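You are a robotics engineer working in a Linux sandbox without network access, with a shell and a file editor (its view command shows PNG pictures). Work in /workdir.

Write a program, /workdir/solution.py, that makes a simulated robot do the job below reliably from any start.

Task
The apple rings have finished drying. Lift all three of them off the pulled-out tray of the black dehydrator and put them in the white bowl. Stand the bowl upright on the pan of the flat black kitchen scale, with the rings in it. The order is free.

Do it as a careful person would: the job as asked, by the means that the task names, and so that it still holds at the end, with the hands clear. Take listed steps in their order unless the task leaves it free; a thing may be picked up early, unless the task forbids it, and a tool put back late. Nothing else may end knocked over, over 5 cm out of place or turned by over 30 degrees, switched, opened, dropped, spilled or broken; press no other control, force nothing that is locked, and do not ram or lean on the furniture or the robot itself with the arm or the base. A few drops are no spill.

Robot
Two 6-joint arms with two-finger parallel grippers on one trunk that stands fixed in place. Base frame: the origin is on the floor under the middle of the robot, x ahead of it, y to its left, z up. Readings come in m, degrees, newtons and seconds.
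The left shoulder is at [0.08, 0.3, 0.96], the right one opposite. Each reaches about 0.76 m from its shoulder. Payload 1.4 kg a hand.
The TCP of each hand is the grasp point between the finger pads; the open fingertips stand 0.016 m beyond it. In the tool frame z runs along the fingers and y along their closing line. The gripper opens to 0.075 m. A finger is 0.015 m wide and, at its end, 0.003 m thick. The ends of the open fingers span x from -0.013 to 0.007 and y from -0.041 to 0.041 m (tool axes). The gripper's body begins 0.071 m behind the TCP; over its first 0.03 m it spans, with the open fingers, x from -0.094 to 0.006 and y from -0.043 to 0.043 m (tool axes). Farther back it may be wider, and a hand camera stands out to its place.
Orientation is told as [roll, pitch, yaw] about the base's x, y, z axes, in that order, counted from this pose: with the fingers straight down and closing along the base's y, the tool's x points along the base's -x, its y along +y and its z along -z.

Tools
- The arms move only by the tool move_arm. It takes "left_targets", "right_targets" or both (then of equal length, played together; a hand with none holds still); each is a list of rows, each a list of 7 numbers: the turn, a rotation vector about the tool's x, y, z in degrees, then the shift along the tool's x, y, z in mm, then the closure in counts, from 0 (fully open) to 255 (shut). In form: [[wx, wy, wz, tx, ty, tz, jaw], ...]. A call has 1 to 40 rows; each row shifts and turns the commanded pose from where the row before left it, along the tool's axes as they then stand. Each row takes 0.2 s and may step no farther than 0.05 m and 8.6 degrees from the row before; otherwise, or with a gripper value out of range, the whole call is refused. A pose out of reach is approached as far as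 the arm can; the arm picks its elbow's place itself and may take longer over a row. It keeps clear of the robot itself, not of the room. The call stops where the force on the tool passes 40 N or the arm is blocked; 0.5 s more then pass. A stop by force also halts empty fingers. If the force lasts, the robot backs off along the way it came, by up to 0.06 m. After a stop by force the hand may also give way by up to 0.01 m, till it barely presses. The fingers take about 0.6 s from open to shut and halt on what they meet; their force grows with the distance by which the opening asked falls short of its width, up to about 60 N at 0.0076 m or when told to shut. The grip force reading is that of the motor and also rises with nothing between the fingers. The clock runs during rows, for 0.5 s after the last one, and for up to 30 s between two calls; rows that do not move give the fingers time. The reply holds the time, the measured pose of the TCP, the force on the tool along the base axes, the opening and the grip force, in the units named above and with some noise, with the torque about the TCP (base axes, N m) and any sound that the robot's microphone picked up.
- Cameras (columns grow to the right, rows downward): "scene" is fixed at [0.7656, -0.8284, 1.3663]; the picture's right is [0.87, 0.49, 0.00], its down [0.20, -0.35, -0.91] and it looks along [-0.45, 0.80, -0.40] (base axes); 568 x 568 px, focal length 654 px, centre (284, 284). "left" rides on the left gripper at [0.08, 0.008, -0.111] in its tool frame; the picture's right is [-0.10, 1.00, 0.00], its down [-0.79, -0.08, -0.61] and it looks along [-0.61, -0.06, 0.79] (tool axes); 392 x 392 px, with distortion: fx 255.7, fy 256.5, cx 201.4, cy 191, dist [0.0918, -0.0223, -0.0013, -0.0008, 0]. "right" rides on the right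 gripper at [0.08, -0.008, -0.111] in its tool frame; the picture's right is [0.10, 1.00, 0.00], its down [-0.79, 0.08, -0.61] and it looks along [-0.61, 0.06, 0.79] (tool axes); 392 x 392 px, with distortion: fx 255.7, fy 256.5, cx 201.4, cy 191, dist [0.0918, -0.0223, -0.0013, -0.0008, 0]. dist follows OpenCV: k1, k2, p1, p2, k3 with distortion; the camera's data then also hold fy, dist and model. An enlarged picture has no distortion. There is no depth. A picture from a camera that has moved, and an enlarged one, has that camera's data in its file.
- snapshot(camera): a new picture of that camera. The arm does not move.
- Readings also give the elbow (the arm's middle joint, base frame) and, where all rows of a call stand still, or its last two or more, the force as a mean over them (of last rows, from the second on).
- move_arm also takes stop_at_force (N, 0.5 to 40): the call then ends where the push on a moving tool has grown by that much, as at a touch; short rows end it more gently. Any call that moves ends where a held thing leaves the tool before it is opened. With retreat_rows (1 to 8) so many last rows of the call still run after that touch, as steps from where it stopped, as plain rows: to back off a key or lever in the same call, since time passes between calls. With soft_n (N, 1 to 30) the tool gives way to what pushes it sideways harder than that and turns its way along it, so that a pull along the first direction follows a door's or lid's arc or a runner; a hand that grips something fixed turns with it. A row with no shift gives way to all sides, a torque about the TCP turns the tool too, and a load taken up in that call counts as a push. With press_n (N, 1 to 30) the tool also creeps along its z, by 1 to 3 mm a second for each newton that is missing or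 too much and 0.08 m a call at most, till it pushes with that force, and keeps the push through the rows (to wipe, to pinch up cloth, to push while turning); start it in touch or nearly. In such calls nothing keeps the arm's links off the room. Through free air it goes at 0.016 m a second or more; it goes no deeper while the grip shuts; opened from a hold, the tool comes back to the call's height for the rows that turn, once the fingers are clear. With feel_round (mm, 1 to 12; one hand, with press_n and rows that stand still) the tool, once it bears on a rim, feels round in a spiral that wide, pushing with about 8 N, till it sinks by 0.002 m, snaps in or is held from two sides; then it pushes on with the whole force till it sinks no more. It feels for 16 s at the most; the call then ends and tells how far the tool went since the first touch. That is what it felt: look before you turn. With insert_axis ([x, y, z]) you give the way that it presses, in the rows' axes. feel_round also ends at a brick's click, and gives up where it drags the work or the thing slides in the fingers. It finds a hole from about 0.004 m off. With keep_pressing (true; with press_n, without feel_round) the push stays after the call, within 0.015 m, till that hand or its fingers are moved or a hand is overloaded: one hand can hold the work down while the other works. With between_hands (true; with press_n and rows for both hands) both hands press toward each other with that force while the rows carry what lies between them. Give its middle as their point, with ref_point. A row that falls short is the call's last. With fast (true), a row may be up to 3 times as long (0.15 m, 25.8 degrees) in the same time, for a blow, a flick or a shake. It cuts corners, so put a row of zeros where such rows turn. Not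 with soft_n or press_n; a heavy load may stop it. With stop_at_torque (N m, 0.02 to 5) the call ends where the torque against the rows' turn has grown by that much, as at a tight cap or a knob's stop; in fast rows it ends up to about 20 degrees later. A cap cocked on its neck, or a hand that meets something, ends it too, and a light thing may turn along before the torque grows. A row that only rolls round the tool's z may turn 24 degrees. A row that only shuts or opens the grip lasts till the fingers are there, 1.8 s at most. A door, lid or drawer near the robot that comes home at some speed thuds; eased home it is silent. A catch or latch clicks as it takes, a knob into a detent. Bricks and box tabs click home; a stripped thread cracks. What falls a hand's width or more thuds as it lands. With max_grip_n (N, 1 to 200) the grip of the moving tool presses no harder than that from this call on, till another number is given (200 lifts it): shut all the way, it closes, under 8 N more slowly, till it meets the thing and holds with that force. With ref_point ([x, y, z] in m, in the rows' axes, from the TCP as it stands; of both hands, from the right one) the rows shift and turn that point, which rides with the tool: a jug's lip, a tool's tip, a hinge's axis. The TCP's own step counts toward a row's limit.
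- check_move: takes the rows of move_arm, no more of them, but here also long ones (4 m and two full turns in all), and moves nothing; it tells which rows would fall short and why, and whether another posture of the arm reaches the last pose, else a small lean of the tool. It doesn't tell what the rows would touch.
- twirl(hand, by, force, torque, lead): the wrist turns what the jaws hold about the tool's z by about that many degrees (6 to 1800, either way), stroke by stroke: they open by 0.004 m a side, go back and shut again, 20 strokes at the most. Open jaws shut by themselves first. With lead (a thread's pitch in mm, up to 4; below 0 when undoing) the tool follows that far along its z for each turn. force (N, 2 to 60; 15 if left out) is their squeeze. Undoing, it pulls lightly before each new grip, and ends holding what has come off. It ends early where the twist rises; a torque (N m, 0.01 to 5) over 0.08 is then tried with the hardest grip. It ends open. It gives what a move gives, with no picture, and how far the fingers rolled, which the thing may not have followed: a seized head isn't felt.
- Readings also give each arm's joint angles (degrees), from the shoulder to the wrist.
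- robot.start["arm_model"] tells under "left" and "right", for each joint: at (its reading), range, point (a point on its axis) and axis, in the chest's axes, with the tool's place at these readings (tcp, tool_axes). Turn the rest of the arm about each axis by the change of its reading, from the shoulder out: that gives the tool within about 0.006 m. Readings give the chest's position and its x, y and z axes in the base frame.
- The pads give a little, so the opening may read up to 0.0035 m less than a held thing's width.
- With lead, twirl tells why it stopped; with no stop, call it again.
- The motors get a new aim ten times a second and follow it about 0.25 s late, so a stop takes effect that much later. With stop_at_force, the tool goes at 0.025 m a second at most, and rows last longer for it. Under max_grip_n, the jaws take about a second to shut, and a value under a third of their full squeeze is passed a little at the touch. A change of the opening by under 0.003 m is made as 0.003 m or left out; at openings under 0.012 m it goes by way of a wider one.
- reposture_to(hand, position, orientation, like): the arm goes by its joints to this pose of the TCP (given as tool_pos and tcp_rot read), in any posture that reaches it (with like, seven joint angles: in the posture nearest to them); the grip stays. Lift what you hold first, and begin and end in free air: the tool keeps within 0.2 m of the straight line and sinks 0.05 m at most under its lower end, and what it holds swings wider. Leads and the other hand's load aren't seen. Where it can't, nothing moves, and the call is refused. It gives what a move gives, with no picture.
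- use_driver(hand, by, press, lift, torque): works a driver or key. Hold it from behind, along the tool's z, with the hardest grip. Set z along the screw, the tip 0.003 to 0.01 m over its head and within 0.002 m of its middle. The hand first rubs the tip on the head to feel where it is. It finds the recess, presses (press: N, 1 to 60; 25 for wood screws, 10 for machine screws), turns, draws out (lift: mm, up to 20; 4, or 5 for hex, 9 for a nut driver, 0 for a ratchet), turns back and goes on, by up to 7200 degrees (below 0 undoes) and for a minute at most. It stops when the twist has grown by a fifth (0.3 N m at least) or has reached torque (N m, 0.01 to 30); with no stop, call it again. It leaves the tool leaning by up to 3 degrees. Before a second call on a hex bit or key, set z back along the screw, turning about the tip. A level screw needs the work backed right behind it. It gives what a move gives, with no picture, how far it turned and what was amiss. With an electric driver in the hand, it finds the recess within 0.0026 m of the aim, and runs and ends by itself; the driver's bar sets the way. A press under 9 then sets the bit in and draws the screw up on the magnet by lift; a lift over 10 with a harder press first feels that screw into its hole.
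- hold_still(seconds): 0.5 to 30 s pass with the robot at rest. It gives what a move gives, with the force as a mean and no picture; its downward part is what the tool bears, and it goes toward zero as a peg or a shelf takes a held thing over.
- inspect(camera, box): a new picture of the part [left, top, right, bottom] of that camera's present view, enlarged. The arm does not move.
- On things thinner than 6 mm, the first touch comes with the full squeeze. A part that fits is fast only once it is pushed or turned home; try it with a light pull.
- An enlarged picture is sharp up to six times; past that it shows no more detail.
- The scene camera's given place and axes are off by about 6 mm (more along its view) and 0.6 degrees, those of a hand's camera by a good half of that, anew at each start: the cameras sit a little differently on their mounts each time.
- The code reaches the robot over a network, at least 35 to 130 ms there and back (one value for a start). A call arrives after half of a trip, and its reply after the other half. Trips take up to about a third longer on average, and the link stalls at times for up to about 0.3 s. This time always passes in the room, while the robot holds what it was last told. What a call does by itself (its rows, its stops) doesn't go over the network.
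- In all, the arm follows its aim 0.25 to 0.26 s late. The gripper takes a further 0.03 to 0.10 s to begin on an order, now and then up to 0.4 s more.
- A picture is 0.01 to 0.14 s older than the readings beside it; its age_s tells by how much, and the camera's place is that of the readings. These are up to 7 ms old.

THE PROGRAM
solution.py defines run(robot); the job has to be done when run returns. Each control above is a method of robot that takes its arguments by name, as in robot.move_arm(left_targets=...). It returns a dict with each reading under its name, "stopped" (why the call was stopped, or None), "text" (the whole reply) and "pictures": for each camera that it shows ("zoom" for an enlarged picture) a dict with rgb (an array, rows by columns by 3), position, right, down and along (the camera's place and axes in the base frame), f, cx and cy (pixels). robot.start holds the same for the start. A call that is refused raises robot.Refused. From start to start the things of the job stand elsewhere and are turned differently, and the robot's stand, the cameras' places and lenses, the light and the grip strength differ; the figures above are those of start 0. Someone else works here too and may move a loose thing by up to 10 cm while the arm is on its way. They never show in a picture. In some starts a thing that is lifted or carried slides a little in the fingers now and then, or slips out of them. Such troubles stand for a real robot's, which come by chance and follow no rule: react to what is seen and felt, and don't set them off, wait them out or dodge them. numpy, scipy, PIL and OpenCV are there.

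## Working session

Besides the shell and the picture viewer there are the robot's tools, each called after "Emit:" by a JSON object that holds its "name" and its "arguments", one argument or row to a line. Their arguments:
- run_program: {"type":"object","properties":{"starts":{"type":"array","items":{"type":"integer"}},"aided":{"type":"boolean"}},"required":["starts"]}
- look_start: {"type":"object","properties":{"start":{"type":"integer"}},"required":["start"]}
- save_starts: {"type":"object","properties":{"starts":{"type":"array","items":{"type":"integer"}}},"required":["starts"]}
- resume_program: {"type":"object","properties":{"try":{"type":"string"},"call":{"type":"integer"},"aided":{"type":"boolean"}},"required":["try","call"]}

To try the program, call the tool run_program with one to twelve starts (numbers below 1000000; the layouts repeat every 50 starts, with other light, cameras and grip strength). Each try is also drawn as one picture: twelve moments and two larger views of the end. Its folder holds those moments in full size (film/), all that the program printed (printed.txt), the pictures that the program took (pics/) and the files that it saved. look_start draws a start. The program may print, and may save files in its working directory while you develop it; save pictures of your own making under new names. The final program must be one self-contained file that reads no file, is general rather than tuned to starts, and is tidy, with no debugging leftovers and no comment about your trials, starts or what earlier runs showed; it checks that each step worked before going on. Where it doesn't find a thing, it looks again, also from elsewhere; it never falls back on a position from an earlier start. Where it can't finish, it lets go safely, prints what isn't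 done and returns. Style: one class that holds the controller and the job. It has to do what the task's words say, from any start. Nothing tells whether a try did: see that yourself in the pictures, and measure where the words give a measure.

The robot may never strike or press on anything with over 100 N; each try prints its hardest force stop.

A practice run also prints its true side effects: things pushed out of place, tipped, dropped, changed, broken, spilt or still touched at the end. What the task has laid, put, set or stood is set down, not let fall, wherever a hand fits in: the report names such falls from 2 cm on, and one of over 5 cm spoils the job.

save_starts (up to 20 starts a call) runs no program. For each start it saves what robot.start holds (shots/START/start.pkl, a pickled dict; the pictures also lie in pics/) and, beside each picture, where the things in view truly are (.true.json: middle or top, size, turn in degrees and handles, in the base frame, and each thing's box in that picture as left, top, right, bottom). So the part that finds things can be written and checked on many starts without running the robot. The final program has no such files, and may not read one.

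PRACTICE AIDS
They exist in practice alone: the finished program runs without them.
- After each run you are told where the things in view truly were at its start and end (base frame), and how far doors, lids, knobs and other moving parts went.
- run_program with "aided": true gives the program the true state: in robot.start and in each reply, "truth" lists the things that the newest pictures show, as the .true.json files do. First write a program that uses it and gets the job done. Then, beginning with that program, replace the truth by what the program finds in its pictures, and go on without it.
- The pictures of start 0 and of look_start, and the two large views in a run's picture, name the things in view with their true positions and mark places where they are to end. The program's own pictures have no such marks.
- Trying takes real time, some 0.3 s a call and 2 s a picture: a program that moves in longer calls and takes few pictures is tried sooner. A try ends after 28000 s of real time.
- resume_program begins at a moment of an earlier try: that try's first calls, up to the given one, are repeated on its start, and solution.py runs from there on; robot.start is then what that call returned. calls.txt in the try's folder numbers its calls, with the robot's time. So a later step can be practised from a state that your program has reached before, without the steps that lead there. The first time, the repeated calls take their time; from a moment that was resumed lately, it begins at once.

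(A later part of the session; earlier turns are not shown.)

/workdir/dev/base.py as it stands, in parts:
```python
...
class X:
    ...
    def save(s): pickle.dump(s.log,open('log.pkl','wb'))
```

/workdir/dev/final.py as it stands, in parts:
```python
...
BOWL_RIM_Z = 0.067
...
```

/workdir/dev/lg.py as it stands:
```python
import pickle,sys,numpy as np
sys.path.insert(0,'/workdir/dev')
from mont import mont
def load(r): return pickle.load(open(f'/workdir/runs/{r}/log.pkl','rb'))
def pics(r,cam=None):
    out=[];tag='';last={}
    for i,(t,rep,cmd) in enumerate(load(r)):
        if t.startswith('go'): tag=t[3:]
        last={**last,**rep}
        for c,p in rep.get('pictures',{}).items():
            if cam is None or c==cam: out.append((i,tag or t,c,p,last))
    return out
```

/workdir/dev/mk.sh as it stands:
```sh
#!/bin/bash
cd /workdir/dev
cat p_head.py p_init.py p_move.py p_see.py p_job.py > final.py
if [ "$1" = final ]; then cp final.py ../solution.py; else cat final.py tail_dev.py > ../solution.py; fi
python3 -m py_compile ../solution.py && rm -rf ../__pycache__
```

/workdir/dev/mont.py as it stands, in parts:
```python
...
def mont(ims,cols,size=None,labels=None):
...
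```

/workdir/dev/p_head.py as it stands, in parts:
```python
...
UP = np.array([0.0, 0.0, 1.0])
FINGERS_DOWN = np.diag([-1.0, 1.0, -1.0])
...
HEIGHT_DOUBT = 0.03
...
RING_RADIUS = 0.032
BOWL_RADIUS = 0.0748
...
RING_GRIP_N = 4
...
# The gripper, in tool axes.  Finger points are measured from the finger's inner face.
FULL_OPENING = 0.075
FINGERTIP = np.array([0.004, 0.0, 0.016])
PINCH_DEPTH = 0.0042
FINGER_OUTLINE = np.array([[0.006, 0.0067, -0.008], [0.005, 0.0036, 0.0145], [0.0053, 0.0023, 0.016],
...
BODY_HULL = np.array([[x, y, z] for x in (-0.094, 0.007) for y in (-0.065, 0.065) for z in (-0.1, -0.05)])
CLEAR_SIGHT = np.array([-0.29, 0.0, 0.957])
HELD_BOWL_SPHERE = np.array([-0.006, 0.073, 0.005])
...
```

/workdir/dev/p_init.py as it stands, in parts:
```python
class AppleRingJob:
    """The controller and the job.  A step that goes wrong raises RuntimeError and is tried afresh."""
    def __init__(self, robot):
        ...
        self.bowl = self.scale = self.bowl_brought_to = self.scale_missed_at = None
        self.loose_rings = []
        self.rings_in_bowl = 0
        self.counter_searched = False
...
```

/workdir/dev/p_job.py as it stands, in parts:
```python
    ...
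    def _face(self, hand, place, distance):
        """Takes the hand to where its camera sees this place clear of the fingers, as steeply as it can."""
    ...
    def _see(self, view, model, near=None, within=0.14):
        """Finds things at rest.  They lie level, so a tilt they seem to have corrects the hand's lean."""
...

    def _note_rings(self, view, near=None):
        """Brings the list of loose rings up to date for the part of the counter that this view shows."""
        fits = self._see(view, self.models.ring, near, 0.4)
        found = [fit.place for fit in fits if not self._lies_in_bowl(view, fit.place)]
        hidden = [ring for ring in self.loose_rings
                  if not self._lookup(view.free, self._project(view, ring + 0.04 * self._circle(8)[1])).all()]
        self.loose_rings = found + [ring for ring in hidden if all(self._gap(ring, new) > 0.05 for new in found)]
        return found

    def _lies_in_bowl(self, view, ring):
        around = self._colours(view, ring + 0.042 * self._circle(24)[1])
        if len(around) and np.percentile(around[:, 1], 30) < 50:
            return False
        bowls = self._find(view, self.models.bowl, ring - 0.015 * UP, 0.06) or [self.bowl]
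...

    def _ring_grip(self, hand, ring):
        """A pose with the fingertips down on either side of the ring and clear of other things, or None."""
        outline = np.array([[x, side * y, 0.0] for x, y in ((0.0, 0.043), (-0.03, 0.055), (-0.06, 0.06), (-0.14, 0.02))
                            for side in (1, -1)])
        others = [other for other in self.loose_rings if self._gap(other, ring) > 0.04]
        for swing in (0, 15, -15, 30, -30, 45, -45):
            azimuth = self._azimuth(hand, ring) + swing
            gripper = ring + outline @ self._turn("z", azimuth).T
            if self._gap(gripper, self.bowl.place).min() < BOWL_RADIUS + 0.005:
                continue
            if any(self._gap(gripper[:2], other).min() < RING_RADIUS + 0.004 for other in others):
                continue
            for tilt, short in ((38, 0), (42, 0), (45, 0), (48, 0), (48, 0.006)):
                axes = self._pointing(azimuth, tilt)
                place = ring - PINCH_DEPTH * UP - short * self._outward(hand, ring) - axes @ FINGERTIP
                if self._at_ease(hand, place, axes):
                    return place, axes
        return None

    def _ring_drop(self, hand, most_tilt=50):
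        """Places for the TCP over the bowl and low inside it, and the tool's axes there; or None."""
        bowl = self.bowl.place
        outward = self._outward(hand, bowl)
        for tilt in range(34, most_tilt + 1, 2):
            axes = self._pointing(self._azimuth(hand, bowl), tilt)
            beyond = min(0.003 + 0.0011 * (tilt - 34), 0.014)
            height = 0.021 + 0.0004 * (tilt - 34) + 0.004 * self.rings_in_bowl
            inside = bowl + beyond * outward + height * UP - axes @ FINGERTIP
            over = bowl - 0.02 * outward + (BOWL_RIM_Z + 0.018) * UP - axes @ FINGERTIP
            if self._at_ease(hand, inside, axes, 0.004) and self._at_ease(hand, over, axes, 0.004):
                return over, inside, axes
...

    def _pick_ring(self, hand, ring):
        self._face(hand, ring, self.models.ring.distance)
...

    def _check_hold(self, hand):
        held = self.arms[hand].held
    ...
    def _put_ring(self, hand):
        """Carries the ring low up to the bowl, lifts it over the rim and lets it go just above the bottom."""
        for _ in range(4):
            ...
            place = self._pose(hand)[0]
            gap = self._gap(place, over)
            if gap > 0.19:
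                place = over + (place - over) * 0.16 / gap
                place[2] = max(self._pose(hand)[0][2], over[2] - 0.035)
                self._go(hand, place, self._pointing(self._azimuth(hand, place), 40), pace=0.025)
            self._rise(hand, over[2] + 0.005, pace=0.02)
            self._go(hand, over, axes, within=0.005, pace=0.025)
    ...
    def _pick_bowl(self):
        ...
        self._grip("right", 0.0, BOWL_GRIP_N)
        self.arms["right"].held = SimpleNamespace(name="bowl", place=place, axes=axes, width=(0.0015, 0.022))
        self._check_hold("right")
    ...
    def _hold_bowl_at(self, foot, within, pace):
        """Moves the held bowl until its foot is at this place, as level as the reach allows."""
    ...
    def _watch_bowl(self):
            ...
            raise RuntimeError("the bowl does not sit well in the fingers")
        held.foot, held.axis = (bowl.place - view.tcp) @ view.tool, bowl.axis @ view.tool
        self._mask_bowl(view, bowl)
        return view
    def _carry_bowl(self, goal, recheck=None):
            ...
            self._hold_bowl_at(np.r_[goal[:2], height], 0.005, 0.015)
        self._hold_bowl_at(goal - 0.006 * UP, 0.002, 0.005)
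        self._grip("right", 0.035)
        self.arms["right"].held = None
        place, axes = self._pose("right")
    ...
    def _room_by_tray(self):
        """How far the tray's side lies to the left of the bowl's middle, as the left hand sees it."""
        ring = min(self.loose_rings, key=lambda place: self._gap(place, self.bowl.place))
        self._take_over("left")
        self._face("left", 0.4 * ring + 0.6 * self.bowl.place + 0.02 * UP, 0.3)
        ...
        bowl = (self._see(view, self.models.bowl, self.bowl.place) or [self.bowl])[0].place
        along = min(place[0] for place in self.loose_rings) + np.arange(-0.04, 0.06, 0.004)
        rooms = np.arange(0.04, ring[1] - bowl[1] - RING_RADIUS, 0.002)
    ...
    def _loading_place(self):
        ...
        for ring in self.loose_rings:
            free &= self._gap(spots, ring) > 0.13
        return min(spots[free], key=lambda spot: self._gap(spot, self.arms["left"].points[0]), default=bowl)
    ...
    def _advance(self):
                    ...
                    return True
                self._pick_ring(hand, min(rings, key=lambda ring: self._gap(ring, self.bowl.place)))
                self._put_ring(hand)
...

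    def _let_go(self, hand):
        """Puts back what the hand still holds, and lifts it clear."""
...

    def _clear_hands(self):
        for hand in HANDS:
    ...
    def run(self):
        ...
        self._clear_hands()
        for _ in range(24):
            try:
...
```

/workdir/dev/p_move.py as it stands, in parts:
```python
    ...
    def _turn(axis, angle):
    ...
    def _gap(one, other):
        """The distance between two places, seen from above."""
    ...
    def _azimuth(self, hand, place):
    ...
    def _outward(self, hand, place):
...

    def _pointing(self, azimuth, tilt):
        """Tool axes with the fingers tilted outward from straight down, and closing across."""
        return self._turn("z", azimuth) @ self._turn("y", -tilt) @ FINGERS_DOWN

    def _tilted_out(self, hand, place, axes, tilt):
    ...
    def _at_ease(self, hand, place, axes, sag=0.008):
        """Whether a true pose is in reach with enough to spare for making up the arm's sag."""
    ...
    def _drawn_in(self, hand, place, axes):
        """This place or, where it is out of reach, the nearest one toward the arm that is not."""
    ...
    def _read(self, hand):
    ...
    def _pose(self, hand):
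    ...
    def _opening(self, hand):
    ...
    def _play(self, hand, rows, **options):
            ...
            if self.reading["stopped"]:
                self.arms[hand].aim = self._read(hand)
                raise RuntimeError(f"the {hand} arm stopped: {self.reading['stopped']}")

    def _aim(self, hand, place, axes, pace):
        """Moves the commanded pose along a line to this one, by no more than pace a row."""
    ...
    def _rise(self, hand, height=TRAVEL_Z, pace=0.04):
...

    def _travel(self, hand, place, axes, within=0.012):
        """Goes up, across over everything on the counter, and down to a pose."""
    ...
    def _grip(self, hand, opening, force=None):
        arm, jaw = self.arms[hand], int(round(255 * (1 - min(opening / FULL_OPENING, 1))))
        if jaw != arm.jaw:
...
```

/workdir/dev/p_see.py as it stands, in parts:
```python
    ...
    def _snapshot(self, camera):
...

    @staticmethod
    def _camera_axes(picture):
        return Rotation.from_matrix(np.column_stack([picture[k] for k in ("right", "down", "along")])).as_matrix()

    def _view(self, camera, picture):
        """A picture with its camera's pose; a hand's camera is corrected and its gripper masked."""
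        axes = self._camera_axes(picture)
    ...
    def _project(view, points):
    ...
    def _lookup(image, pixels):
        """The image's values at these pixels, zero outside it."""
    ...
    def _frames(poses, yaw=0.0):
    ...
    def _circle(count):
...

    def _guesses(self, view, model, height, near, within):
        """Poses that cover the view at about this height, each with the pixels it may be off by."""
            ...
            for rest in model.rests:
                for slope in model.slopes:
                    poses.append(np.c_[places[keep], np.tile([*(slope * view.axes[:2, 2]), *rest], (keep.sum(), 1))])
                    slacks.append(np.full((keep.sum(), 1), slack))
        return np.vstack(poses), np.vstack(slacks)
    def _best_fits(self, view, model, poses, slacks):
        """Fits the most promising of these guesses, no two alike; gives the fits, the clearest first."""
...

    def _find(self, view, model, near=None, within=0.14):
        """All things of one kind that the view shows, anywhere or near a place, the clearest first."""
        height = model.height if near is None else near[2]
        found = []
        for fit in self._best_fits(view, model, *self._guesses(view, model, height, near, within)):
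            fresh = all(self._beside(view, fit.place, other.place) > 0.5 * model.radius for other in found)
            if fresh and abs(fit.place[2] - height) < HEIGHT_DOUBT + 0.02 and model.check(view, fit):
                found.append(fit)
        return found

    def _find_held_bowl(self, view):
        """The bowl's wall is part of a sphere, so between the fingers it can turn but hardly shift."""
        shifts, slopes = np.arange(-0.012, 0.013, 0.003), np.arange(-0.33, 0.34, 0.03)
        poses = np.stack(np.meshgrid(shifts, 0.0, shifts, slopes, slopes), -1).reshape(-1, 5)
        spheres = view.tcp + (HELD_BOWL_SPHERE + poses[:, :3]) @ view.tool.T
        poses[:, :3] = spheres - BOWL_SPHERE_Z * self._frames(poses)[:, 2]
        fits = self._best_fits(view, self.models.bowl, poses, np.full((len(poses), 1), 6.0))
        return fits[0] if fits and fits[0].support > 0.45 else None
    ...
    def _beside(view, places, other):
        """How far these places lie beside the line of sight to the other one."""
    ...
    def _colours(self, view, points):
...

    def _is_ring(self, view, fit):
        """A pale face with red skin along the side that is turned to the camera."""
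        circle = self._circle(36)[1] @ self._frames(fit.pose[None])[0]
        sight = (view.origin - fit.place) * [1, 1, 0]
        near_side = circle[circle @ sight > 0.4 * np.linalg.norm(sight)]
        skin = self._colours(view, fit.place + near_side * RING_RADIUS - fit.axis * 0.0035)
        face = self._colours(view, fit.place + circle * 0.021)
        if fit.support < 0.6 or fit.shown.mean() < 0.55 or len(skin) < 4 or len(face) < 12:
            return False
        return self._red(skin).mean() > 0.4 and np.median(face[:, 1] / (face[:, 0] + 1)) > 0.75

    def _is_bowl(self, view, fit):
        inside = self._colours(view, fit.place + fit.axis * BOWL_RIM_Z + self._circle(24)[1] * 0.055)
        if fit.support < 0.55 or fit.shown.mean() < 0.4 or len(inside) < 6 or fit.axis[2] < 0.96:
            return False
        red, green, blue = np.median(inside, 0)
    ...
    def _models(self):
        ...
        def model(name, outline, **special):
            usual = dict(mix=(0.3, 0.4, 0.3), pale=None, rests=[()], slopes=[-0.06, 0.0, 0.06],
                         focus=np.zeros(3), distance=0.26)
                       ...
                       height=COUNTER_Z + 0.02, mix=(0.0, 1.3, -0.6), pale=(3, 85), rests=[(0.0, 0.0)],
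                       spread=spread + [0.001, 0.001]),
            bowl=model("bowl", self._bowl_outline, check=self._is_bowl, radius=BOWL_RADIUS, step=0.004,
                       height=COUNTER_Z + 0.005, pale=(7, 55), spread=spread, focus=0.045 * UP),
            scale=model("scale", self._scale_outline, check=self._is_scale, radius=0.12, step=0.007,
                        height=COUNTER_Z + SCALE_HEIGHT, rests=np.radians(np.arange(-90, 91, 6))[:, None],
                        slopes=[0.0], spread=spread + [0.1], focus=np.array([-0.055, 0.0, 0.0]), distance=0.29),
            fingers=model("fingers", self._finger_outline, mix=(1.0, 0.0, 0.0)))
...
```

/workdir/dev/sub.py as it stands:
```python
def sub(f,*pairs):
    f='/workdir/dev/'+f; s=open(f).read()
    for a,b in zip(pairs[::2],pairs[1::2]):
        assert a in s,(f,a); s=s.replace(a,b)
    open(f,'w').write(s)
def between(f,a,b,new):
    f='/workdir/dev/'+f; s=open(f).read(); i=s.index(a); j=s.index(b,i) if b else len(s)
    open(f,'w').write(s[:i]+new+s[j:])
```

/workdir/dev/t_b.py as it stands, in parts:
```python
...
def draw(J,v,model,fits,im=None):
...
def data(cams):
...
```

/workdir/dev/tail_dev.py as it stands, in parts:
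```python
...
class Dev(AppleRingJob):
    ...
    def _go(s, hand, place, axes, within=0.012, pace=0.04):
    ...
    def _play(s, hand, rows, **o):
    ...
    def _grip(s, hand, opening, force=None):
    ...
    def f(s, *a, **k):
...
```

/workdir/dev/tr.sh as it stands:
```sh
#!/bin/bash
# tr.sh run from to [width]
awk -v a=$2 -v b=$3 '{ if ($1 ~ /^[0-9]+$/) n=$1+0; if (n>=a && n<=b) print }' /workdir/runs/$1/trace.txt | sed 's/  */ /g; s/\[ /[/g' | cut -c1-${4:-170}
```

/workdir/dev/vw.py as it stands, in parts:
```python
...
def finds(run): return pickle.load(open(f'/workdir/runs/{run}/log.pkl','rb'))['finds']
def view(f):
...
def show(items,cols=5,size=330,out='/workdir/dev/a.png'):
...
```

```bash
cd /workdir; dev/tr.sh 009_start64 130 166 140 | grep -v "FIND r scale\|_" ; python3 - <<'E'
import sys; sys.path.insert(0,'/workdir/dev')
from vw import *
ns=[f['n'] for f in finds('009_start64') if f['within']==.04 and f['n']>125]
show([('009_start64',ns+[ns[0]-5,ns[0]-4,ns[0]-6])],5,280)
E
```

```text
130 t165 go r [409.8 -140.4 1093.6] tilt25 n1 err [1.6 -2.1 -0.3] 1.0deg trail [0.4 0.6 -0.1] w75.1
131 t165 FIND r bowl [465.8 -109.8 912.8] s0.94 tilt[-0.8 -0.6] e[3.8 7.2 2.8];
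132 t168 grip r 45 -> w45.2 F0.1
133 t171 go r [388.2 -146.6 1035. ] tilt20 n1 err [1. 1.6 -1.8] 0.6deg trail [-0.9 -0.8 1.2] w45.2
134 t172 go r [388.2 -146.6 1020.7] tilt20 n1 err [-0.7 -0.1 -0.6] 0.3deg trail [-0.2 -0.7 1.8] w45.2
135 t172 FIND r bowl [456.9 -106.3 912.2] s0.95 tilt[0.2 -0.2] e[-5.1 10.7 2.2];
139 t176 go r [393.6 -137.5 968.3] tilt20 n4 err [-0.3 0.9 -0.8] 0.3deg trail [0.4 1.4 6. ] w45.2
140 t179 grip r 0 -> w11.0 F28.5
141 t179 HELD s0.80 foot [-9.7 52.9 75. ] tilt [-2.3 -1.1] ([0.464, -0.126, 0.946], 3)
143 t182 go r [388.3 -129.3 1002.8] tilt16 n2 err [-1.7 -0.6 -2.3] 1.1deg trail [14.4 9.3 19.6] w11.0
144 t182 HELD s0.81 foot [-9.4 53. 74.9] tilt [0.4 0.3] ([0.46, -0.12, 0.975], 1)
146 t187 go r [484.8 -306.9 1003. ] tilt16 n2 err [0.8 2.1 0.1] 0.7deg trail [13.4 -2.1 18.7] w11.0
147 t187 HELD s0.62 foot [-4. 54.7 73.5] tilt [-1.5 -4.5] ([0.558, -0.327, 0.978], 1)
147 t187 beneath [553.4 -321.7 930.7]
148 t190 go r [482.3 -310.8 1002.6] tilt15 n1 err [-0.9 -1.1 1.7] 0.8deg trail [14.3 -0.9 17. ] w11.0
154 t197 go r [482.3 -310.8 980.6] tilt15 n6 err [3.5 -0.7 3.2] 1.2deg trail [-11.4 6. -11.5] w10.1
155 t198 grip r 35 -> w35.3 F0.3
156 t200 go r [471.2 -306.5 1039.3] tilt15 n1 err [-5.4 0.9 -10.2] 1.9deg trail [0.2 2.7 2.1] w35.1
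157 t201 grip r 75 -> w75.1 F0.0
158 t204 go r [489. -314.2 1099. ] tilt30 n1 err [-0.1 0.4 -1.3] 0.2deg trail [0.5 2.1 1.4] w75.1
159 t204 FIND r bowl [569.7 -336.5 933.9] s0.87 tilt[-2.6 3.2] e[11.7 -0.5 5.9];
160 t206 go r [420.7 -313. 1088.3] tilt20 n1 err [3.9 0.6 0.8] 0.7deg trail [-3.4 1.4 0.6] w75.1
161 t206 SHOWS True
162 t212 go r [300. -300. 1055.] tilt15 n1 err [-0.6 -1.8 0.9] 0.6deg trail [-2.8 3.2 -0.3] w75.1
163 t212 FIND s ring [391.5 136.5 941.1] s0.64 tilt[-0.4 7.4] e[-162.5 466.5 -12.9]; ('true', [0.577, -0.344, 0.95], 11) ('true', [0.554, -0
164 t214 go l [363.6 143.5 1063.7] tilt15 n1 err [2.2 -0.9 0.2] 0.9deg trail [0.4 0.2 -0.2] w75.1
165 t214 FIND l ring ('true', [0.577, -0.344, 0.95], 11) ('true', [0.554, -0.33, 0.951], 11)
166 t216 go l [300. 300. 1055.] tilt15 n1 err [-0.3 -0.9 0.3] 0.7deg trail [0.7 1.1 -0.5] w75.1
```

View /workdir/dev/a.png

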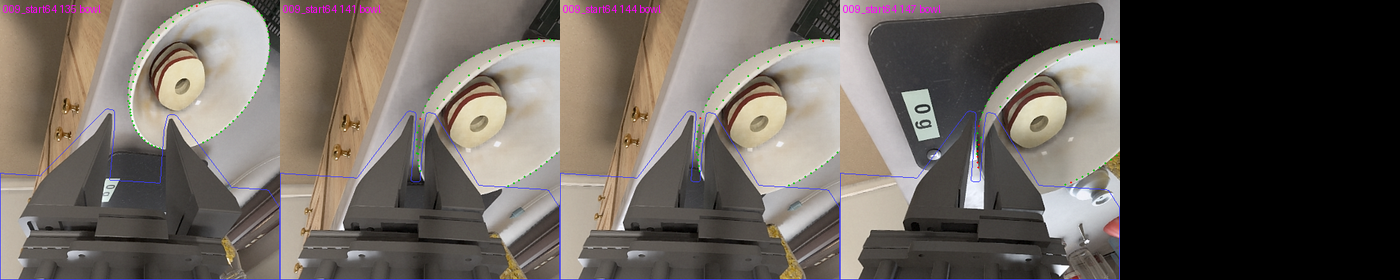

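```bash
cd /workdir; python3 - <<'E'
import pickle,numpy as np
from scipy.spatial.transform import Rotation as R
np.set_printoptions(precision=1,suppress=True)
L=pickle.load(open('/workdir/runs/009_start64/log.pkl','rb'))
for n,h,aim,r in L['moves']:
    if 148<=n<=157: print(n,aim[0]*1000,R.from_matrix(aim[1]@np.diag([-1,1,-1])).as_euler('xyz',degrees=True),np.array(r[h+'_tool_pos'])*1000,r[h+'_tcp_rot'],r[h+'_wrist_force'],r[h+'_grip_width'])
E
for r in runs/009*; do grep -B1 "grip r 35" $r/trace.txt | grep " go " | sed 's/  */ /g; s/.*tilt/tilt/' ; done | tr '\n' ';' | sed 's/\[ /[/g'; grep -c TEXT runs/009_start64/trace.txt; sed -n '154,158p' runs/009_start64/calls.txt | cut -c1-200
```

```text
148 [ 495.7 -312.8 1021.3] [ 18.8  -4.4 -93. ] [ 481.4 -311.9 1004.3] [14.3, -4.6, -92.6] [-5.7, -0.1, -6.2] 0.011
149 [ 496.5 -311.7  997.5] [ 18.1  -4.4 -92.6] [ 487.2 -312.6  989. ] [14.9, -4.6, -92.6] [4.2, -0.5, 3.3] 0.0106
150 [ 491.6 -309.9  989.1] [ 16.8  -4.4 -92.3] [ 487.3 -312.2  985.9] [15.1, -4.7, -92.5] [4.6, -0.7, 3.1] 0.0104
151 [ 486.6 -308.4  983.7] [ 15.3  -4.2 -92.1] [ 486.7 -312.   984.8] [15.1, -4.7, -92.5] [3.2, -1.3, 2.3] 0.0103
152 [ 482.2 -307.2  979.5] [ 13.8  -4.1 -91.9] [ 486.4 -311.7  984.3] [14.9, -4.7, -92.7] [-5.7, -0.9, -2.6] 0.0103
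153 [ 478.1 -306.2  975.7] [ 12.4  -4.  -91.5] [ 485.9 -311.5  984. ] [14.8, -4.6, -92.7] [-3.9, -1.6, -0.6] 0.0103
154 [ 474.4 -305.5  972.3] [ 11.2  -3.9 -91. ] [ 485.8 -311.5  983.8] [14.7, -4.7, -92.6] [-1.3, -0.7, 2.3] 0.0101
155 [ 474.4 -305.5  972.3] [ 11.2  -3.9 -91. ] [ 479.7 -309.1  980.4] [13.0, -4.5, -91.9] [-0.8, -1.1, 0.9] 0.0353
156 [ 466.  -302.9 1031.2] [ 11.2  -3.9 -91. ] [ 465.8 -305.6 1029.1] [11.1, -4.5, -91.5] [-4.9, 0.4, -4.0] 0.0351
157 [ 466.  -302.9 1031.2] [ 11.2  -3.9 -91. ] [ 465.5 -305.3 1031. ] [11.1, -4.3, -91.4] [-5.0, -0.4, -2.4] 0.0751
tilt16 n6 err [0.4 1. 3.7] 0.6deg trail [7. 4.4 -8.9] w10.5;tilt17 n6 err [0.4 -0.2 2.7] 0.5deg trail [-0.5 0.8 0.4] w12.5;tilt17 n6 err [1.8 0.8 4.6] 0.4deg trail [-1.4 3.8 -13.6] w11.6;tilt16 n6 err [4. -1.1 6.3] 0.6deg trail [-10.6 10.8 -15.3] w10.0;tilt17 n6 err [2.5 1.6 4.2] 1.1deg trail [-4.4 -0.6 -10.2] w11.8;tilt17 n6 err [0.8 -0.1 4.4] 0.5deg trail [9.8 1.2 -3.8] w10.9;tilt15 n6 err [1.2 -1.1 2.2] 0.7deg trail [-6.1 5.9 -10.5] w10.8;tilt14 n6 err [0.7 -0.7 2.3] 0.3deg trail [3. 2.7 -5.3] w10.6;tilt17 n6 err [3.2 -0.7 4.9] 1.1deg trail [-2.3 5.2 -13.9] w12.0;tilt14 n6 err [3.8 -1.3 3.9] 0.9deg trail [-14.5 6.4 -12.9] w10.3;tilt16 n6 err [1.4 0.5 4.1] 0.6deg trail [1.3 4.3 -5.3] w11.9;tilt15 n6 err [3. -0.1 3.9] 1.1deg trail [-9.7 4.3 -9.7] w11.2;tilt17 n6 err [1.9 1.4 3.4] 0.5deg trail [3.5 1. -9.6] w12.5;tilt19 n6 err [3.5 0. 8. ] 0.7deg trail [-23.3 5.9 -17. ] w11.5;tilt18 n6 err [2.3 1.1 4. ] 0.7deg trail [-2.3 1.5 -7.4] w11.3;tilt15 n6 err [3.5 -0.7 3.2] 1.2deg trail [-11.4 6. -11.5] w10.1;tilt17 n6 err [3.3 -0. 3.1] 1.1deg trail [-1.8 4.7 -6.2] w11.1;tilt13 n6 err [2.4 -0.1 3.7] 0.6deg trail [-5.4 1.8 -8.8] w10.1;tilt16 n6 err [4.8 0.6 6.9] 1.1deg trail [-20.4 0.4 -15.9] w11.9;0
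154 197.1 s move_arm
155 198.4 s move_arm
156 200.0 s move_arm
157 201.3 s move_arm
158 204.3 s move_arm
```

```bash
cd /workdir; cat > solution.py <<'E'
def run(robot):
    r = robot.snapshot(camera="right")
    print([(t['name'][:5], t['centre'], t.get('tilt')) for t in r['truth'] if t['name'] in ('apple ring', 'used dish') and 'centre' in t])
E
```

```text
(no output)
```

Emit:
{"name": "resume_program", "arguments": {
  "try": "009_start64",
  "call": 155,
  "aided": true
}}

```text
start 64: the program ran to its end; ended at 198 s after 1 calls; force stops 0; side effects: used dish is still touched; picture: runs/010_start64/film.png
truly, at the start (base frame, m): apple ring middle [0.54, 0.145, 0.931], turned -90.0 degrees; apple ring middle [0.54, 0.25, 0.931], turned -90.0 degrees; apple ring middle [0.525, 0.06, 0.931], turned -90.0 degrees; used dish middle [0.52, -0.153, 0.944], turned -88.0 degrees; kitchen scale pan top [0.548, -0.33, 0.928], turned -90.0 degrees; kitchen scale tare button middle [0.444, -0.385, 0.929], slid to -0.0 (shut 0.0, open 0.002); kitchen scale middle [0.53, -0.33, 0.919], turned -90.0 degrees; top left unit drawer middle [0.608, 0.38, 0.781], slid to 0.0 (shut 0.0, open 0.475); bottom drying tray middle [0.657, 0.15, 0.931], turned -180.0 degrees; second left unit drawer middle [0.608, 0.38, 0.637], slid to -0.0 (shut 0.0, open 0.475); cutting board middle [0.68, 0.525, 0.917], turned -87.0 degrees; left middle cupboard door middle [0.409, -0.095, 0.511], turned to 0.0 degrees (shut 0.0, open 108.0)
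truly, at the end (base frame, m): apple ring middle [0.579, -0.345, 0.95], turned -155.0 degrees; used dish top [0.561, -0.337, 0.936], turned -121.0 degrees; apple ring middle [0.557, -0.331, 0.951], turned -78.0 degrees; used dish middle [0.561, -0.337, 0.962], turned -121.0 degrees; kitchen scale middle [0.53, -0.33, 0.919], turned -90.0 degrees; kitchen scale tare button middle [0.444, -0.385, 0.929], slid to -0.0 (shut 0.0, open 0.002); corn jar middle [0.787, -0.483, 0.996], turned -63.0 degrees; jar sealer adapter middle [0.744, -0.574, 0.936], turned -20.0 degrees; bottom drying tray middle [0.657, 0.15, 0.931], turned -180.0 degrees; top left unit drawer middle [0.608, 0.38, 0.781], slid to 0.0 (shut 0.0, open 0.475)
truly, parts that move: kitchen scale tare button slides from 0 (shut) to 2 (open) mm: -0 at the start, -0 to -0 on the way, -0 at the end; top left unit drawer slides from 0 (shut) to 475 (open) mm: 0 at the start, 0 to 0 on the way, 0 at the end; second left unit drawer slides from 0 (shut) to 475 (open) mm: -0 at the start, -0 to -0 on the way, -0 at the end; left middle cupboard door turns from 0 (shut) to 108 (open) degrees: 0 at the start, 0 to 0 on the way, 0 at the end; dehydrator door turns from 0 (shut) to 192 (open) degrees: 192 at the start, 192 to 192 on the way, 192 at the end
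[('apple', [0.579, -0.345, 0.95], 11), ('apple', [0.557, -0.331, 0.951], 11), ('apple', [0.56, -0.336, 0.939], 0), ('used ', [0.561, -0.337, 0.962], 0)]
```

Emit:
{"name": "resume_program", "arguments": {
  "try": "009_start64",
  "call": 154,
  "aided": true
}}

```text
start 64: the program ran to its end; ended at 197 s after 1 calls; force stops 0; side effects: used dish is still touched; picture: runs/011_start64/film.png
truly, at the start (base frame, m): apple ring middle [0.54, 0.145, 0.931], turned -90.0 degrees; apple ring middle [0.54, 0.25, 0.931], turned -90.0 degrees; apple ring middle [0.525, 0.06, 0.931], turned -90.0 degrees; used dish middle [0.52, -0.153, 0.944], turned -88.0 degrees; kitchen scale pan top [0.548, -0.33, 0.928], turned -90.0 degrees; kitchen scale tare button middle [0.444, -0.385, 0.929], slid to -0.0 (shut 0.0, open 0.002); kitchen scale middle [0.53, -0.33, 0.919], turned -90.0 degrees; top left unit drawer middle [0.608, 0.38, 0.781], slid to 0.0 (shut 0.0, open 0.475); bottom drying tray middle [0.657, 0.15, 0.931], turned -180.0 degrees; second left unit drawer middle [0.608, 0.38, 0.637], slid to -0.0 (shut 0.0, open 0.475); cutting board middle [0.68, 0.525, 0.917], turned -87.0 degrees; left middle cupboard door middle [0.409, -0.095, 0.511], turned to 0.0 degrees (shut 0.0, open 108.0)
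truly, at the end (base frame, m): apple ring middle [0.578, -0.343, 0.954], turned -154.0 degrees; used dish top [0.561, -0.337, 0.939], turned -121.0 degrees; apple ring middle [0.555, -0.329, 0.953], turned -78.0 degrees; apple ring middle [0.559, -0.335, 0.941], turned -153.0 degrees; used dish middle [0.559, -0.335, 0.965], turned -121.0 degrees; kitchen scale pan top [0.548, -0.33, 0.928], turned -90.0 degrees; kitchen scale middle [0.53, -0.33, 0.919], turned -90.0 degrees; kitchen scale tare button middle [0.444, -0.385, 0.929], slid to -0.0 (shut 0.0, open 0.002); corn jar middle [0.787, -0.483, 0.996], turned -63.0 degrees; jar sealer adapter middle [0.744, -0.574, 0.936], turned -20.0 degrees; bottom drying tray middle [0.657, 0.15, 0.931], turned -180.0 degrees; top left unit drawer middle [0.608, 0.38, 0.781], slid to 0.0 (shut 0.0, open 0.475)
truly, parts that move: kitchen scale tare button slides from 0 (shut) to 2 (open) mm: -0 at the start, -0 to -0 on the way, -0 at the end; top left unit drawer slides from 0 (shut) to 475 (open) mm: 0 at the start, 0 to 0 on the way, 0 at the end; second left unit drawer slides from 0 (shut) to 475 (open) mm: -0 at the start, -0 to -0 on the way, -0 at the end; left middle cupboard door turns from 0 (shut) to 108 (open) degrees: 0 at the start, 0 to 0 on the way, 0 at the end; dehydrator door turns from 0 (shut) to 192 (open) degrees: 192 at the start, 192 to 192 on the way, 192 at the end
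[('apple', [0.578, -0.343, 0.954], 15), ('apple', [0.555, -0.329, 0.953], 15), ('apple', [0.559, -0.335, 0.941], 5), ('used ', [0.559, -0.335, 0.965], 5)]
```

Emit:
{"name": "resume_program", "arguments": {
  "try": "009_start64",
  "call": 149,
  "aided": true
}}

```text
start 64: the program ran to its end; ended at 192 s after 1 calls; force stops 0; side effects: used dish is still touched; picture: runs/012_start64/film.png
truly, at the start (base frame, m): apple ring middle [0.54, 0.145, 0.931], turned -90.0 degrees; apple ring middle [0.54, 0.25, 0.931], turned -90.0 degrees; apple ring middle [0.525, 0.06, 0.931], turned -90.0 degrees; used dish middle [0.52, -0.153, 0.944], turned -88.0 degrees; kitchen scale pan top [0.548, -0.33, 0.928], turned -90.0 degrees; kitchen scale tare button middle [0.444, -0.385, 0.929], slid to -0.0 (shut 0.0, open 0.002); kitchen scale middle [0.53, -0.33, 0.919], turned -90.0 degrees; top left unit drawer middle [0.608, 0.38, 0.781], slid to 0.0 (shut 0.0, open 0.475); bottom drying tray middle [0.657, 0.15, 0.931], turned -180.0 degrees; second left unit drawer middle [0.608, 0.38, 0.637], slid to -0.0 (shut 0.0, open 0.475); cutting board middle [0.68, 0.525, 0.917], turned -87.0 degrees; left middle cupboard door middle [0.409, -0.095, 0.511], turned to 0.0 degrees (shut 0.0, open 108.0)
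truly, at the end (base frame, m): apple ring middle [0.558, -0.343, 0.947], turned -152.0 degrees; used dish top [0.558, -0.339, 0.938], turned -123.0 degrees; apple ring middle [0.56, -0.349, 0.953], turned -153.0 degrees; apple ring middle [0.558, -0.337, 0.941], turned -155.0 degrees; used dish middle [0.559, -0.338, 0.964], turned -123.0 degrees; kitchen scale pan top [0.548, -0.33, 0.928], turned -90.0 degrees; kitchen scale middle [0.53, -0.33, 0.919], turned -90.0 degrees; kitchen scale tare button middle [0.444, -0.385, 0.929], slid to -0.0 (shut 0.0, open 0.002); corn jar middle [0.787, -0.483, 0.996], turned -63.0 degrees; jar sealer adapter middle [0.744, -0.574, 0.936], turned -20.0 degrees; bottom drying tray middle [0.657, 0.15, 0.931], turned -180.0 degrees; top left unit drawer middle [0.608, 0.38, 0.781], slid to 0.0 (shut 0.0, open 0.475)
truly, parts that move: kitchen scale tare button slides from 0 (shut) to 2 (open) mm: -0 at the start, -0 to -0 on the way, -0 at the end; top left unit drawer slides from 0 (shut) to 475 (open) mm: 0 at the start, 0 to 0 on the way, 0 at the end; second left unit drawer slides from 0 (shut) to 475 (open) mm: -0 at the start, -0 to -0 on the way, -0 at the end; left middle cupboard door turns from 0 (shut) to 108 (open) degrees: 0 at the start, 0 to 0 on the way, 0 at the end; dehydrator door turns from 0 (shut) to 192 (open) degrees: 192 at the start, 192 to 192 on the way, 192 at the end
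[('apple', [0.558, -0.343, 0.947], 3), ('apple', [0.56, -0.349, 0.953], 3), ('apple', [0.557, -0.337, 0.941], 3), ('used ', [0.558, -0.338, 0.964], 3)]
```

```bash
cd /workdir/dev; cat > /tmp/e.py <<'E'
import sys; sys.path.insert(0,'/workdir/dev')
from sub import *
sub('p_init.py','        self.loose_rings = []\n','        self.loose_rings, self.missed_grips = [], []\n')
sub('p_move.py','''    def _pointing(self, azimuth, tilt):
        """Tool axes with the fingers tilted outward from straight down, and closing across."""
        return self._turn("z", azimuth) @ self._turn("y", -tilt) @ FINGERS_DOWN
''','''    def _pointing(self, azimuth, tilt, roll=0.0):
        """Tool axes with the fingers tilted outward from straight down, and closing across."""
        return self._turn("yxz", [-tilt, roll, azimuth]) @ FINGERS_DOWN
''','''                self.arms[hand].aim = self._read(hand)
''','''                self.arms[hand].aim = self._read(hand)
                if "left the tool" in self.reading["stopped"]:
                    self.arms[hand].held = None
''','''    def _travel(self''','''    def _set_down(self, hand, depth):
        """Lowers a load by this much, then takes the sag out of the aim: the ground bears it, and is not pressed."""
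        place, axes = self.arms[hand].aim
        self._aim(hand, place - (depth + 0.005) * UP, axes, pace=0.004)
        self._aim(hand, *self._read(hand), pace=0.004)

    def _travel(self''')
sub('p_see.py','def _guesses(self, view, model, height, near, within):','def _guesses(self, view, model, slopes, height, near, within):',
'''                for slope in model.slopes:
                    poses.append(np.c_[places[keep], np.tile([*(slope * view.axes[:2, 2]), *rest], (keep.sum(), 1))])
''','''                for slope in slopes:
                    poses.append(np.c_[places[keep], np.tile([*slope, *rest], (keep.sum(), 1))])
''','rests=[()], slopes=[-0.06, 0.0, 0.06],','rests=[()], nods=[-0.06, 0.0, 0.06], tilts=[],',
'''                       spread=spread + [0.001, 0.001]),''','''                       tilts=[0.27, 0.58, 1.0], spread=spread + [0.001, 0.001]),''',
'pale=(7, 55), spread=spread,','pale=(7, 55), tilts=[0.15, 0.3], spread=spread,','slopes=[0.0],','nods=[0.0],',
' or len(inside) < 6 or fit.axis[2] < 0.96:',' or len(inside) < 6:',
'''        sight = (view.origin - fit.place) * [1, 1, 0]
''','''        sight = np.cross(fit.axis, np.cross(view.origin - fit.place, fit.axis))
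''')
between('p_see.py','    def _find(self','    def _find_held','''    def _find(self, view, model, near=None, within=0.14):
        """All things of one kind in the view, the clearest first: those that lie level or, failing that, askew."""
        height = model.height if near is None else near[2]
        level = np.outer(model.nods, view.axes[:2, 2])
        askew = [tilt * way[:2] for tilt in model.tilts for way in self._circle(8)[1][1:]]
        found = []
        for slopes, steepest, support in ((level, 0.28, 0.0), (askew, 1.5 * max(model.tilts, default=0), 0.68)):
            if found or not len(slopes):
                break
            for fit in self._best_fits(view, model, *self._guesses(view, model, slopes, height, near, within)):
                fresh = all(self._beside(view, fit.place, other.place) > 0.5 * model.radius for other in found)
                likely = abs(fit.place[2] - height) < HEIGHT_DOUBT + 0.02 and np.linalg.norm(fit.pose[3:5]) < steepest
                if fresh and likely and fit.support > support and model.check(view, fit):
                    found.append(fit)
        return found

''')
between('p_job.py','    def _note_rings','    def _lies_in_bowl','''    def _note_rings(self, view, near=None):
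        """Brings the list of loose rings up to date for the part of the counter that this view shows."""
        found = [ring for ring in self._see(view, self.models.ring, near, 0.4) if not self._lies_in_bowl(view, ring.place)]
        hidden = [ring for ring in self.loose_rings
                  if not self._lookup(view.free, self._project(view, ring.place + 0.04 * self._circle(8)[1])).all()
                  and all(self._gap(ring.place, new.place) > 0.05 for new in found)]
        self.loose_rings = found + hidden
        return found

    def _other_rings(self, ring):
        return [other for other in self.loose_rings if self._gap(other.place, ring.place) > 0.04]

''')
between('p_job.py','    def _ring_grip','    def _ring_drop','''    def _ring_grip(self, hand, ring):
        """A pose with the fingertips down on either side of the ring and clear of other things, or None.

        The hand comes straight from its shoulder, unless that has failed here or the ring lies askew.
        """
        missed = [miss.azimuth for miss in self.missed_grips
                  if miss.hand == hand and self._gap(miss.place, ring.place) < 0.025]
        if len(missed) > 4:
            return None
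        choices = []
        for swing in (0, 15, -15, 30, -30, 45, -45, 60, -60):
            azimuth = self._azimuth(hand, ring.place) + swing
            _, across, upward = ring.axis @ self._turn("z", azimuth)
            roll = -np.degrees(np.arctan2(across, upward))
            drawback = abs(swing) + 5 * max(abs(roll) - 7, 0) + sum(100 for old in missed if abs(old - azimuth) < 22)
            choices.append((drawback, azimuth, roll))
        for _, azimuth, roll in sorted(choices, key=lambda choice: choice[0]):
            gripper = ring.place + GRIPPER_FOOTPRINT @ self._turn("z", azimuth).T
            if self._gap(gripper, self.bowl.place).min() < BOWL_RADIUS + 0.005:
                continue
            if any(self._gap(gripper[:2], other.place).min() < RING_RADIUS + 0.004 for other in self._other_rings(ring)):
                continue
            for tilt, short in ((38, 0), (42, 0), (45, 0), (48, 0), (48, 0.006)):
                axes = self._pointing(azimuth, tilt, roll)
                place = ring.place - PINCH_DEPTH * ring.axis - short * self._outward(hand, ring.place) - axes @ FINGERTIP
                if self._at_ease(hand, place, axes):
                    return SimpleNamespace(place=place, axes=axes, azimuth=azimuth)
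        return None

''')
sub('p_head.py','CLEAR_SIGHT =','''GRIPPER_FOOTPRINT = np.array([[x, side * y, 0.0] for x, y in ((0.0, 0.043), (-0.03, 0.055), (-0.06, 0.06), (-0.14, 0.02))
                              for side in (1, -1)])
CLEAR_SIGHT =''')
between('p_job.py','    def _pick_ring','    def _check_hold','''    def _hover_over(self, hand, ring):
        """Closes in on a ring, looking again at each stage; gives it as last seen, and the pose to grip it in."""
        self._face(hand, ring.place, self.models.ring.distance)
        self.loose_rings = self._other_rings(ring)
        found = self._note_rings(self._snapshot(hand), ring.place)
        hover = 0.05
        for _ in range(7):
            if not found:
                raise RuntimeError("a ring is no longer where it was seen")
            ring = found[0]
            grip = self._ring_grip(hand, ring)
            if grip is None:
                raise RuntimeError(f"the {hand} hand cannot get at a ring")
            if hover == 0:
                return ring, grip
            self._travel(hand, self._drawn_in(hand, grip.place + hover * ring.axis, grip.axes), grip.axes, within=0.004)
            self.loose_rings = self._other_rings(ring)
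            found = self._see(self._snapshot(hand), self.models.ring, ring.place)
            if found:
                moved = np.linalg.norm(found[0].place - ring.place)
                hover = 0.05 if moved > 0.03 else 0.022 if moved > 0.005 or hover > 0.03 else 0
                self.loose_rings = [found[0]] + self._other_rings(found[0])
        raise RuntimeError("the hand does not come to rest over a ring")

    def _pick_ring(self, hand, ring):
        self.counter_searched = False
        ring, grip = self._hover_over(hand, ring)
        self._go(hand, grip.place, grip.axes, within=0.0018, pace=0.008)
        self.missed_grips.append(SimpleNamespace(hand=hand, place=ring.place, azimuth=grip.azimuth))
        face = ring.place + 0.02 * self._circle(24)[1] @ self._frames(ring.pose[None])[0]
        colours = self._colours(self._snapshot(hand), face)
        if np.sum(colours[:, 1] > 70) < 0.6 * len(colours) or np.linalg.norm(self._pose(hand)[0] - grip.place) > 0.008:
            raise RuntimeError("the fingers did not come down round the ring")
        self._grip(hand, 0.0, RING_GRIP_N)
        self.arms[hand].held = SimpleNamespace(name="ring", place=grip.place, axes=grip.axes, width=(0.045, 0.068))
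        self._check_hold(hand)
        self._go(hand, self._drawn_in(hand, grip.place + 0.028 * UP, grip.axes), grip.axes, within=0.006, pace=0.01)
        self._check_hold(hand)
        self.missed_grips.pop()
        self.loose_rings = self._other_rings(ring)

''')
sub('p_job.py','''            gap = self._gap(place, over)
            if gap > 0.19:
                place = over + (place - over) * 0.16 / gap
                place[2] = max(self._pose(hand)[0][2], over[2] - 0.035)
                self._go(hand, place, self._pointing(self._azimuth(hand, place), 40), pace=0.025)
''','''            if place[1] - over[1] > 0.19:
                place = np.array([place[0], over[1] + 0.15, max(place[2], over[2] - 0.035)])
                self._go(hand, place, self._pointing(self._azimuth(hand, place), 40), pace=0.025)
''','"""Carries the ring low up to the bowl, lifts','"""Carries the ring low along the tray, lifts',
'''        held.foot, held.axis = (bowl.place - view.tcp) @ view.tool, bowl.axis @ view.tool
''','''        if bowl.support > held.support or np.linalg.norm(bowl.axis @ view.tool - held.axis) > 0.1:
            held.foot, held.axis, held.support = (bowl.place - view.tcp) @ view.tool, bowl.axis @ view.tool, bowl.support
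''','width=(0.0015, 0.022))','width=(0.0015, 0.022), support=0.0)',
'''        self._hold_bowl_at(goal - 0.006 * UP, 0.002, 0.005)
        self._grip("right", 0.035)
''','''        self._set_down("right", height - goal[2])
        self._grip("right", 0.038)
''',
'''        ring = min(self.loose_rings, key=lambda place: self._gap(place, self.bowl.place))
''','''        rings = np.array([ring.place for ring in self.loose_rings])
        ring = rings[self._gap(rings, self.bowl.place).argmin()]
''','min(place[0] for place in self.loose_rings)','rings[:, 0].min()',
'free &= self._gap(spots, ring) > 0.13','free &= self._gap(spots, ring.place) > 0.13',
'key=lambda ring: self._gap(ring, self.bowl.place)))','key=lambda ring: self._gap(ring.place, self.bowl.place)))')
between('p_job.py','    def _let_go','    def _clear_hands','''    def _put_back(self, hand, held):
        if self._gap(self._pose(hand)[0], held.place) > 0.02:
            self._rise(hand, held.place[2] + (0.035 if held.name == "bowl" else 0.08), pace=0.01)
            above = np.r_[held.place[:2], self._pose(hand)[0][2]]
            self._go(hand, self._drawn_in(hand, above, held.axes), held.axes, within=0.006, pace=0.015)
        if self._pose(hand)[0][2] > held.place[2] + 0.004:
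            self._set_down(hand, self._pose(hand)[0][2] - held.place[2])

    def _let_go(self, hand):
        """Puts back what the hand still holds once its fingers have settled, and lifts it clear."""
        arm = self.arms[hand]
        held, arm.held = arm.held, None
        if held:
            self._play(hand, np.zeros((15, 6)))
            if self._opening(hand) > 0.0015:
                self._put_back(hand, held)
        if arm.jaw == SHUT:
            self._grip(hand, self._opening(hand) + 0.025)
        self._rise(hand, pace=0.02)
        self._grip(hand, FULL_OPENING)

''')
sub('p_head.py','FULL_OPENING = 0.075\n','FULL_OPENING = 0.075\nSHUT = 255\n')
sub('p_move.py','int(round(255 * (1','int(round(SHUT * (1')
sub('p_job.py','range(24)','range(30)')
open('tail_dev.py','a').write('''
MESS = False
if MESS:
    def _mess_ring(s, hand):
        if not hasattr(s, 'rng'): s.rng = np.random.default_rng(int(np.asarray(s.robot.start['pictures']['scene']['rgb']).sum()))
        if s.rings_in_bowl == 2 and not hasattr(s, 'm1'):
            s.m1 = 1; over, inside, axes = s._ring_drop(hand); p = s._pose(hand)[0]; p = np.array([p[0], over[1] + .15, over[2]])
            s._rise(hand, over[2]); s._go(hand, p, axes); d = s.rng.uniform(.075, .125); u = (p - over) / np.linalg.norm(p - over)
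            s._go(hand, over + u * (d - .02), axes, within=.005); s._grip(hand, .075); s.arms[hand].held = None
            raise RuntimeError('DROPPED ring at %.3f' % d)
        return _put0(s, hand)
    _put0 = Dev._put_ring; Dev._put_ring = _mess_ring
    def _mess_bowl(s, foot, within, pace):
        if s.rings_in_bowl >= 2 and not hasattr(s, 'm2') and s._gap(foot, s.bowl.place) > .1 and hasattr(s, 'rng'):
            s.m2 = 1; d = s.rng.uniform(.085, .115); f = foot + (np.r_[s.bowl.place[:2], foot[2]] - foot) * d / abs(foot[1] - s.bowl.place[1])
            AppleRingJob._hold_bowl_at(s, f, within, pace); s._grip('right', .04); s.arms['right'].held = None
            raise RuntimeError('DROPPED bowl at %.3f' % d)
        return AppleRingJob._hold_bowl_at(s, foot, within, pace)
    Dev._hold_bowl_at = _mess_bowl
''')
E
python3 /tmp/e.py && sed -i 's/^MESS = False/MESS = True/' tail_dev.py && ./mk.sh; (python3 t_b.py ring scene,hand | tail -8 > /tmp/1.txt) & python3 t_b.py bowl scene,hand | tail -6 > /tmp/2.txt; wait; cat /tmp/1.txt /tmp/2.txt
```

```text
4.13.10hover exp 2 9(0.98)
4.13.16up exp 1 
4.13.23lookb exp 2 20(0.94)
4.13.27corner exp 3 32(0.96) 37(0.95) 26(0.91)
4.19.16up exp 1 
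4.12.16up exp 1 
tp 219 [0.66 0.67 0.78 0.81 0.87 0.88 0.88 0.89 0.89 0.91 0.91 0.91 0.91 0.91
 0.92] fp [0.95] t 2.019767054550939 7.16902756690979
4.19.20bowl2 exp 1 9(0.81) 56(0.59)
4.12.12hi exp 0 40(0.64)
4.12.29scale exp 0 232(0.74) 252(0.71)
4.12.31scale2 exp 0 243(0.72) 233(0.68)
tp 84 [0.55 0.58 0.63 0.63 0.64 0.65 0.67 0.67 0.68 0.69 0.69 0.69 0.7  0.71
 0.71] fp [0.57 0.57 0.58 0.59 0.59 0.64 0.65 0.68 0.71 0.72 0.72 0.74 0.74 0.82] t 3.4300489339897102 8.404782772064209
```

```bash
cd /workdir/dev; cat > /tmp/t.py <<'E'
import sys; sys.path.insert(0,'/workdir/dev')
from t_b import *
np.set_printoptions(precision=2,suppress=True)
ims=[];lab=[]
for name,J,v,T in data('hand'):
    if not any(k in name for k in('scale','corner','hi','up')): continue
    F=J._find(v,J.models.bowl)
    F=[f for f in F if np.linalg.norm(f.pose[3:5])>.13]
    if F: print(name,[(f.pose,round(float(f.support),2),round(f.shown.mean(),2)) for f in F]); ims.append(draw(J,v,J.models.bowl,F)); lab.append(name)
mont(ims[:6],6,260,lab).save('/workdir/dev/a.png')
E
python3 /tmp/t.py | cut -c1-200
```

```text
4.0.29scale2 [(array([ 0.85, -0.39,  0.94,  0.18,  0.01]), 0.82, np.float64(0.64)), (array([ 0.69, -0.37,  0.93,  0.27,  0.02]), 0.72, np.float64(0.57))]
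4.3.35scale2 [(array([ 0.84, -0.3 ,  0.94,  0.21,  0.1 ]), 0.74, np.float64(0.73))]
4.12.29scale [(array([ 0.78, -0.33,  0.94,  0.3 , -0.02]), 0.74, np.float64(0.85)), (array([ 0.8 , -0.39,  0.93,  0.3 , -0.02]), 0.71, np.float64(0.63))]
4.12.31scale2 [(array([ 0.84, -0.38,  0.94,  0.22, -0.01]), 0.72, np.float64(0.72)), (array([ 0.76, -0.37,  0.92,  0.31, -0.01]), 0.68, np.float64(0.65))]
```

View /workdir/dev/a.png

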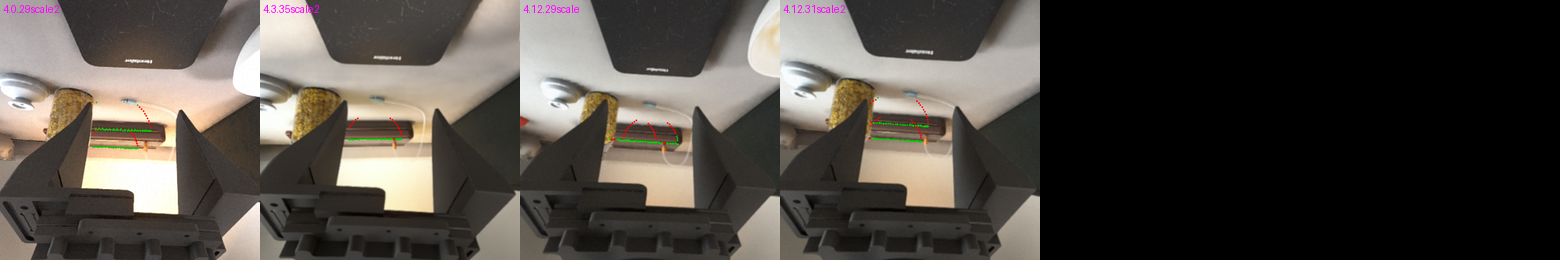

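```bash
cd /workdir/dev; grep -n "^MESS" tail_dev.py; cat > /tmp/e.py <<'E'
import sys; sys.path.insert(0,'/workdir/dev')
from sub import *
sub('p_see.py','''    def _is_ring(self, view, fit):''','''    @staticmethod
    def _edge_on(view, place, axis):
        """Whether a circle is seen so flat that any straight edge would pass for it."""
        return (view.origin - place) @ axis < 0.2 * np.linalg.norm(view.origin - place)

    def _is_ring(self, view, fit):''',
'''        if fit.support < 0.6 or fit.shown.mean() < 0.55 or len(skin) < 4 or len(face) < 12:
            return False
''','''        if fit.support < 0.6 or fit.shown.mean() < 0.55 or len(skin) < 4 or len(face) < 12:
            return False
        if self._edge_on(view, fit.place, fit.axis):
            return False
''','''        inside = self._colours(view, fit.place + fit.axis * BOWL_RIM_Z + self._circle(24)[1] * 0.055)
        if fit.support < 0.55 or fit.shown.mean() < 0.4 or len(inside) < 6:
''','''        mouth = fit.place + fit.axis * BOWL_RIM_Z
        inside = self._colours(view, mouth + self._circle(24)[1] * 0.055)
        if fit.support < 0.55 or fit.shown.mean() < 0.4 or len(inside) < 6 or self._edge_on(view, mouth, fit.axis):
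''')
E
python3 /tmp/e.py && ./mk.sh; (python3 t_b.py ring scene,hand | tail -2 > /tmp/1.txt) & python3 t_b.py bowl scene,hand | tail -14 > /tmp/2.txt; wait; cat /tmp/1.txt /tmp/2.txt
```

```text
74:MESS = True
tp 219 [0.66 0.67 0.78 0.81 0.87 0.88 0.88 0.89 0.89 0.91 0.91 0.91 0.91 0.91
 0.92] fp [0.95] t 2.15473190142954 7.1274707317352295
S7 exp 1 6(0.76) 368(0.56)
4.0.10hi exp 1 
4.0.12hover exp 1 
4.0.14up exp 1 
4.3.31corner exp 1 
4.13.12hi exp 1 
4.13.14hover exp 1 
4.19.12hi exp 1 
4.19.14hover exp 1 
4.12.12hi exp 0 40(0.64)
tp 84 [0.55 0.58 0.63 0.63 0.64 0.65 0.67 0.67 0.68 0.69 0.69 0.69 0.7  0.71
 0.71] fp [0.56 0.64] t 3.547949389588061 7.957959890365601
```

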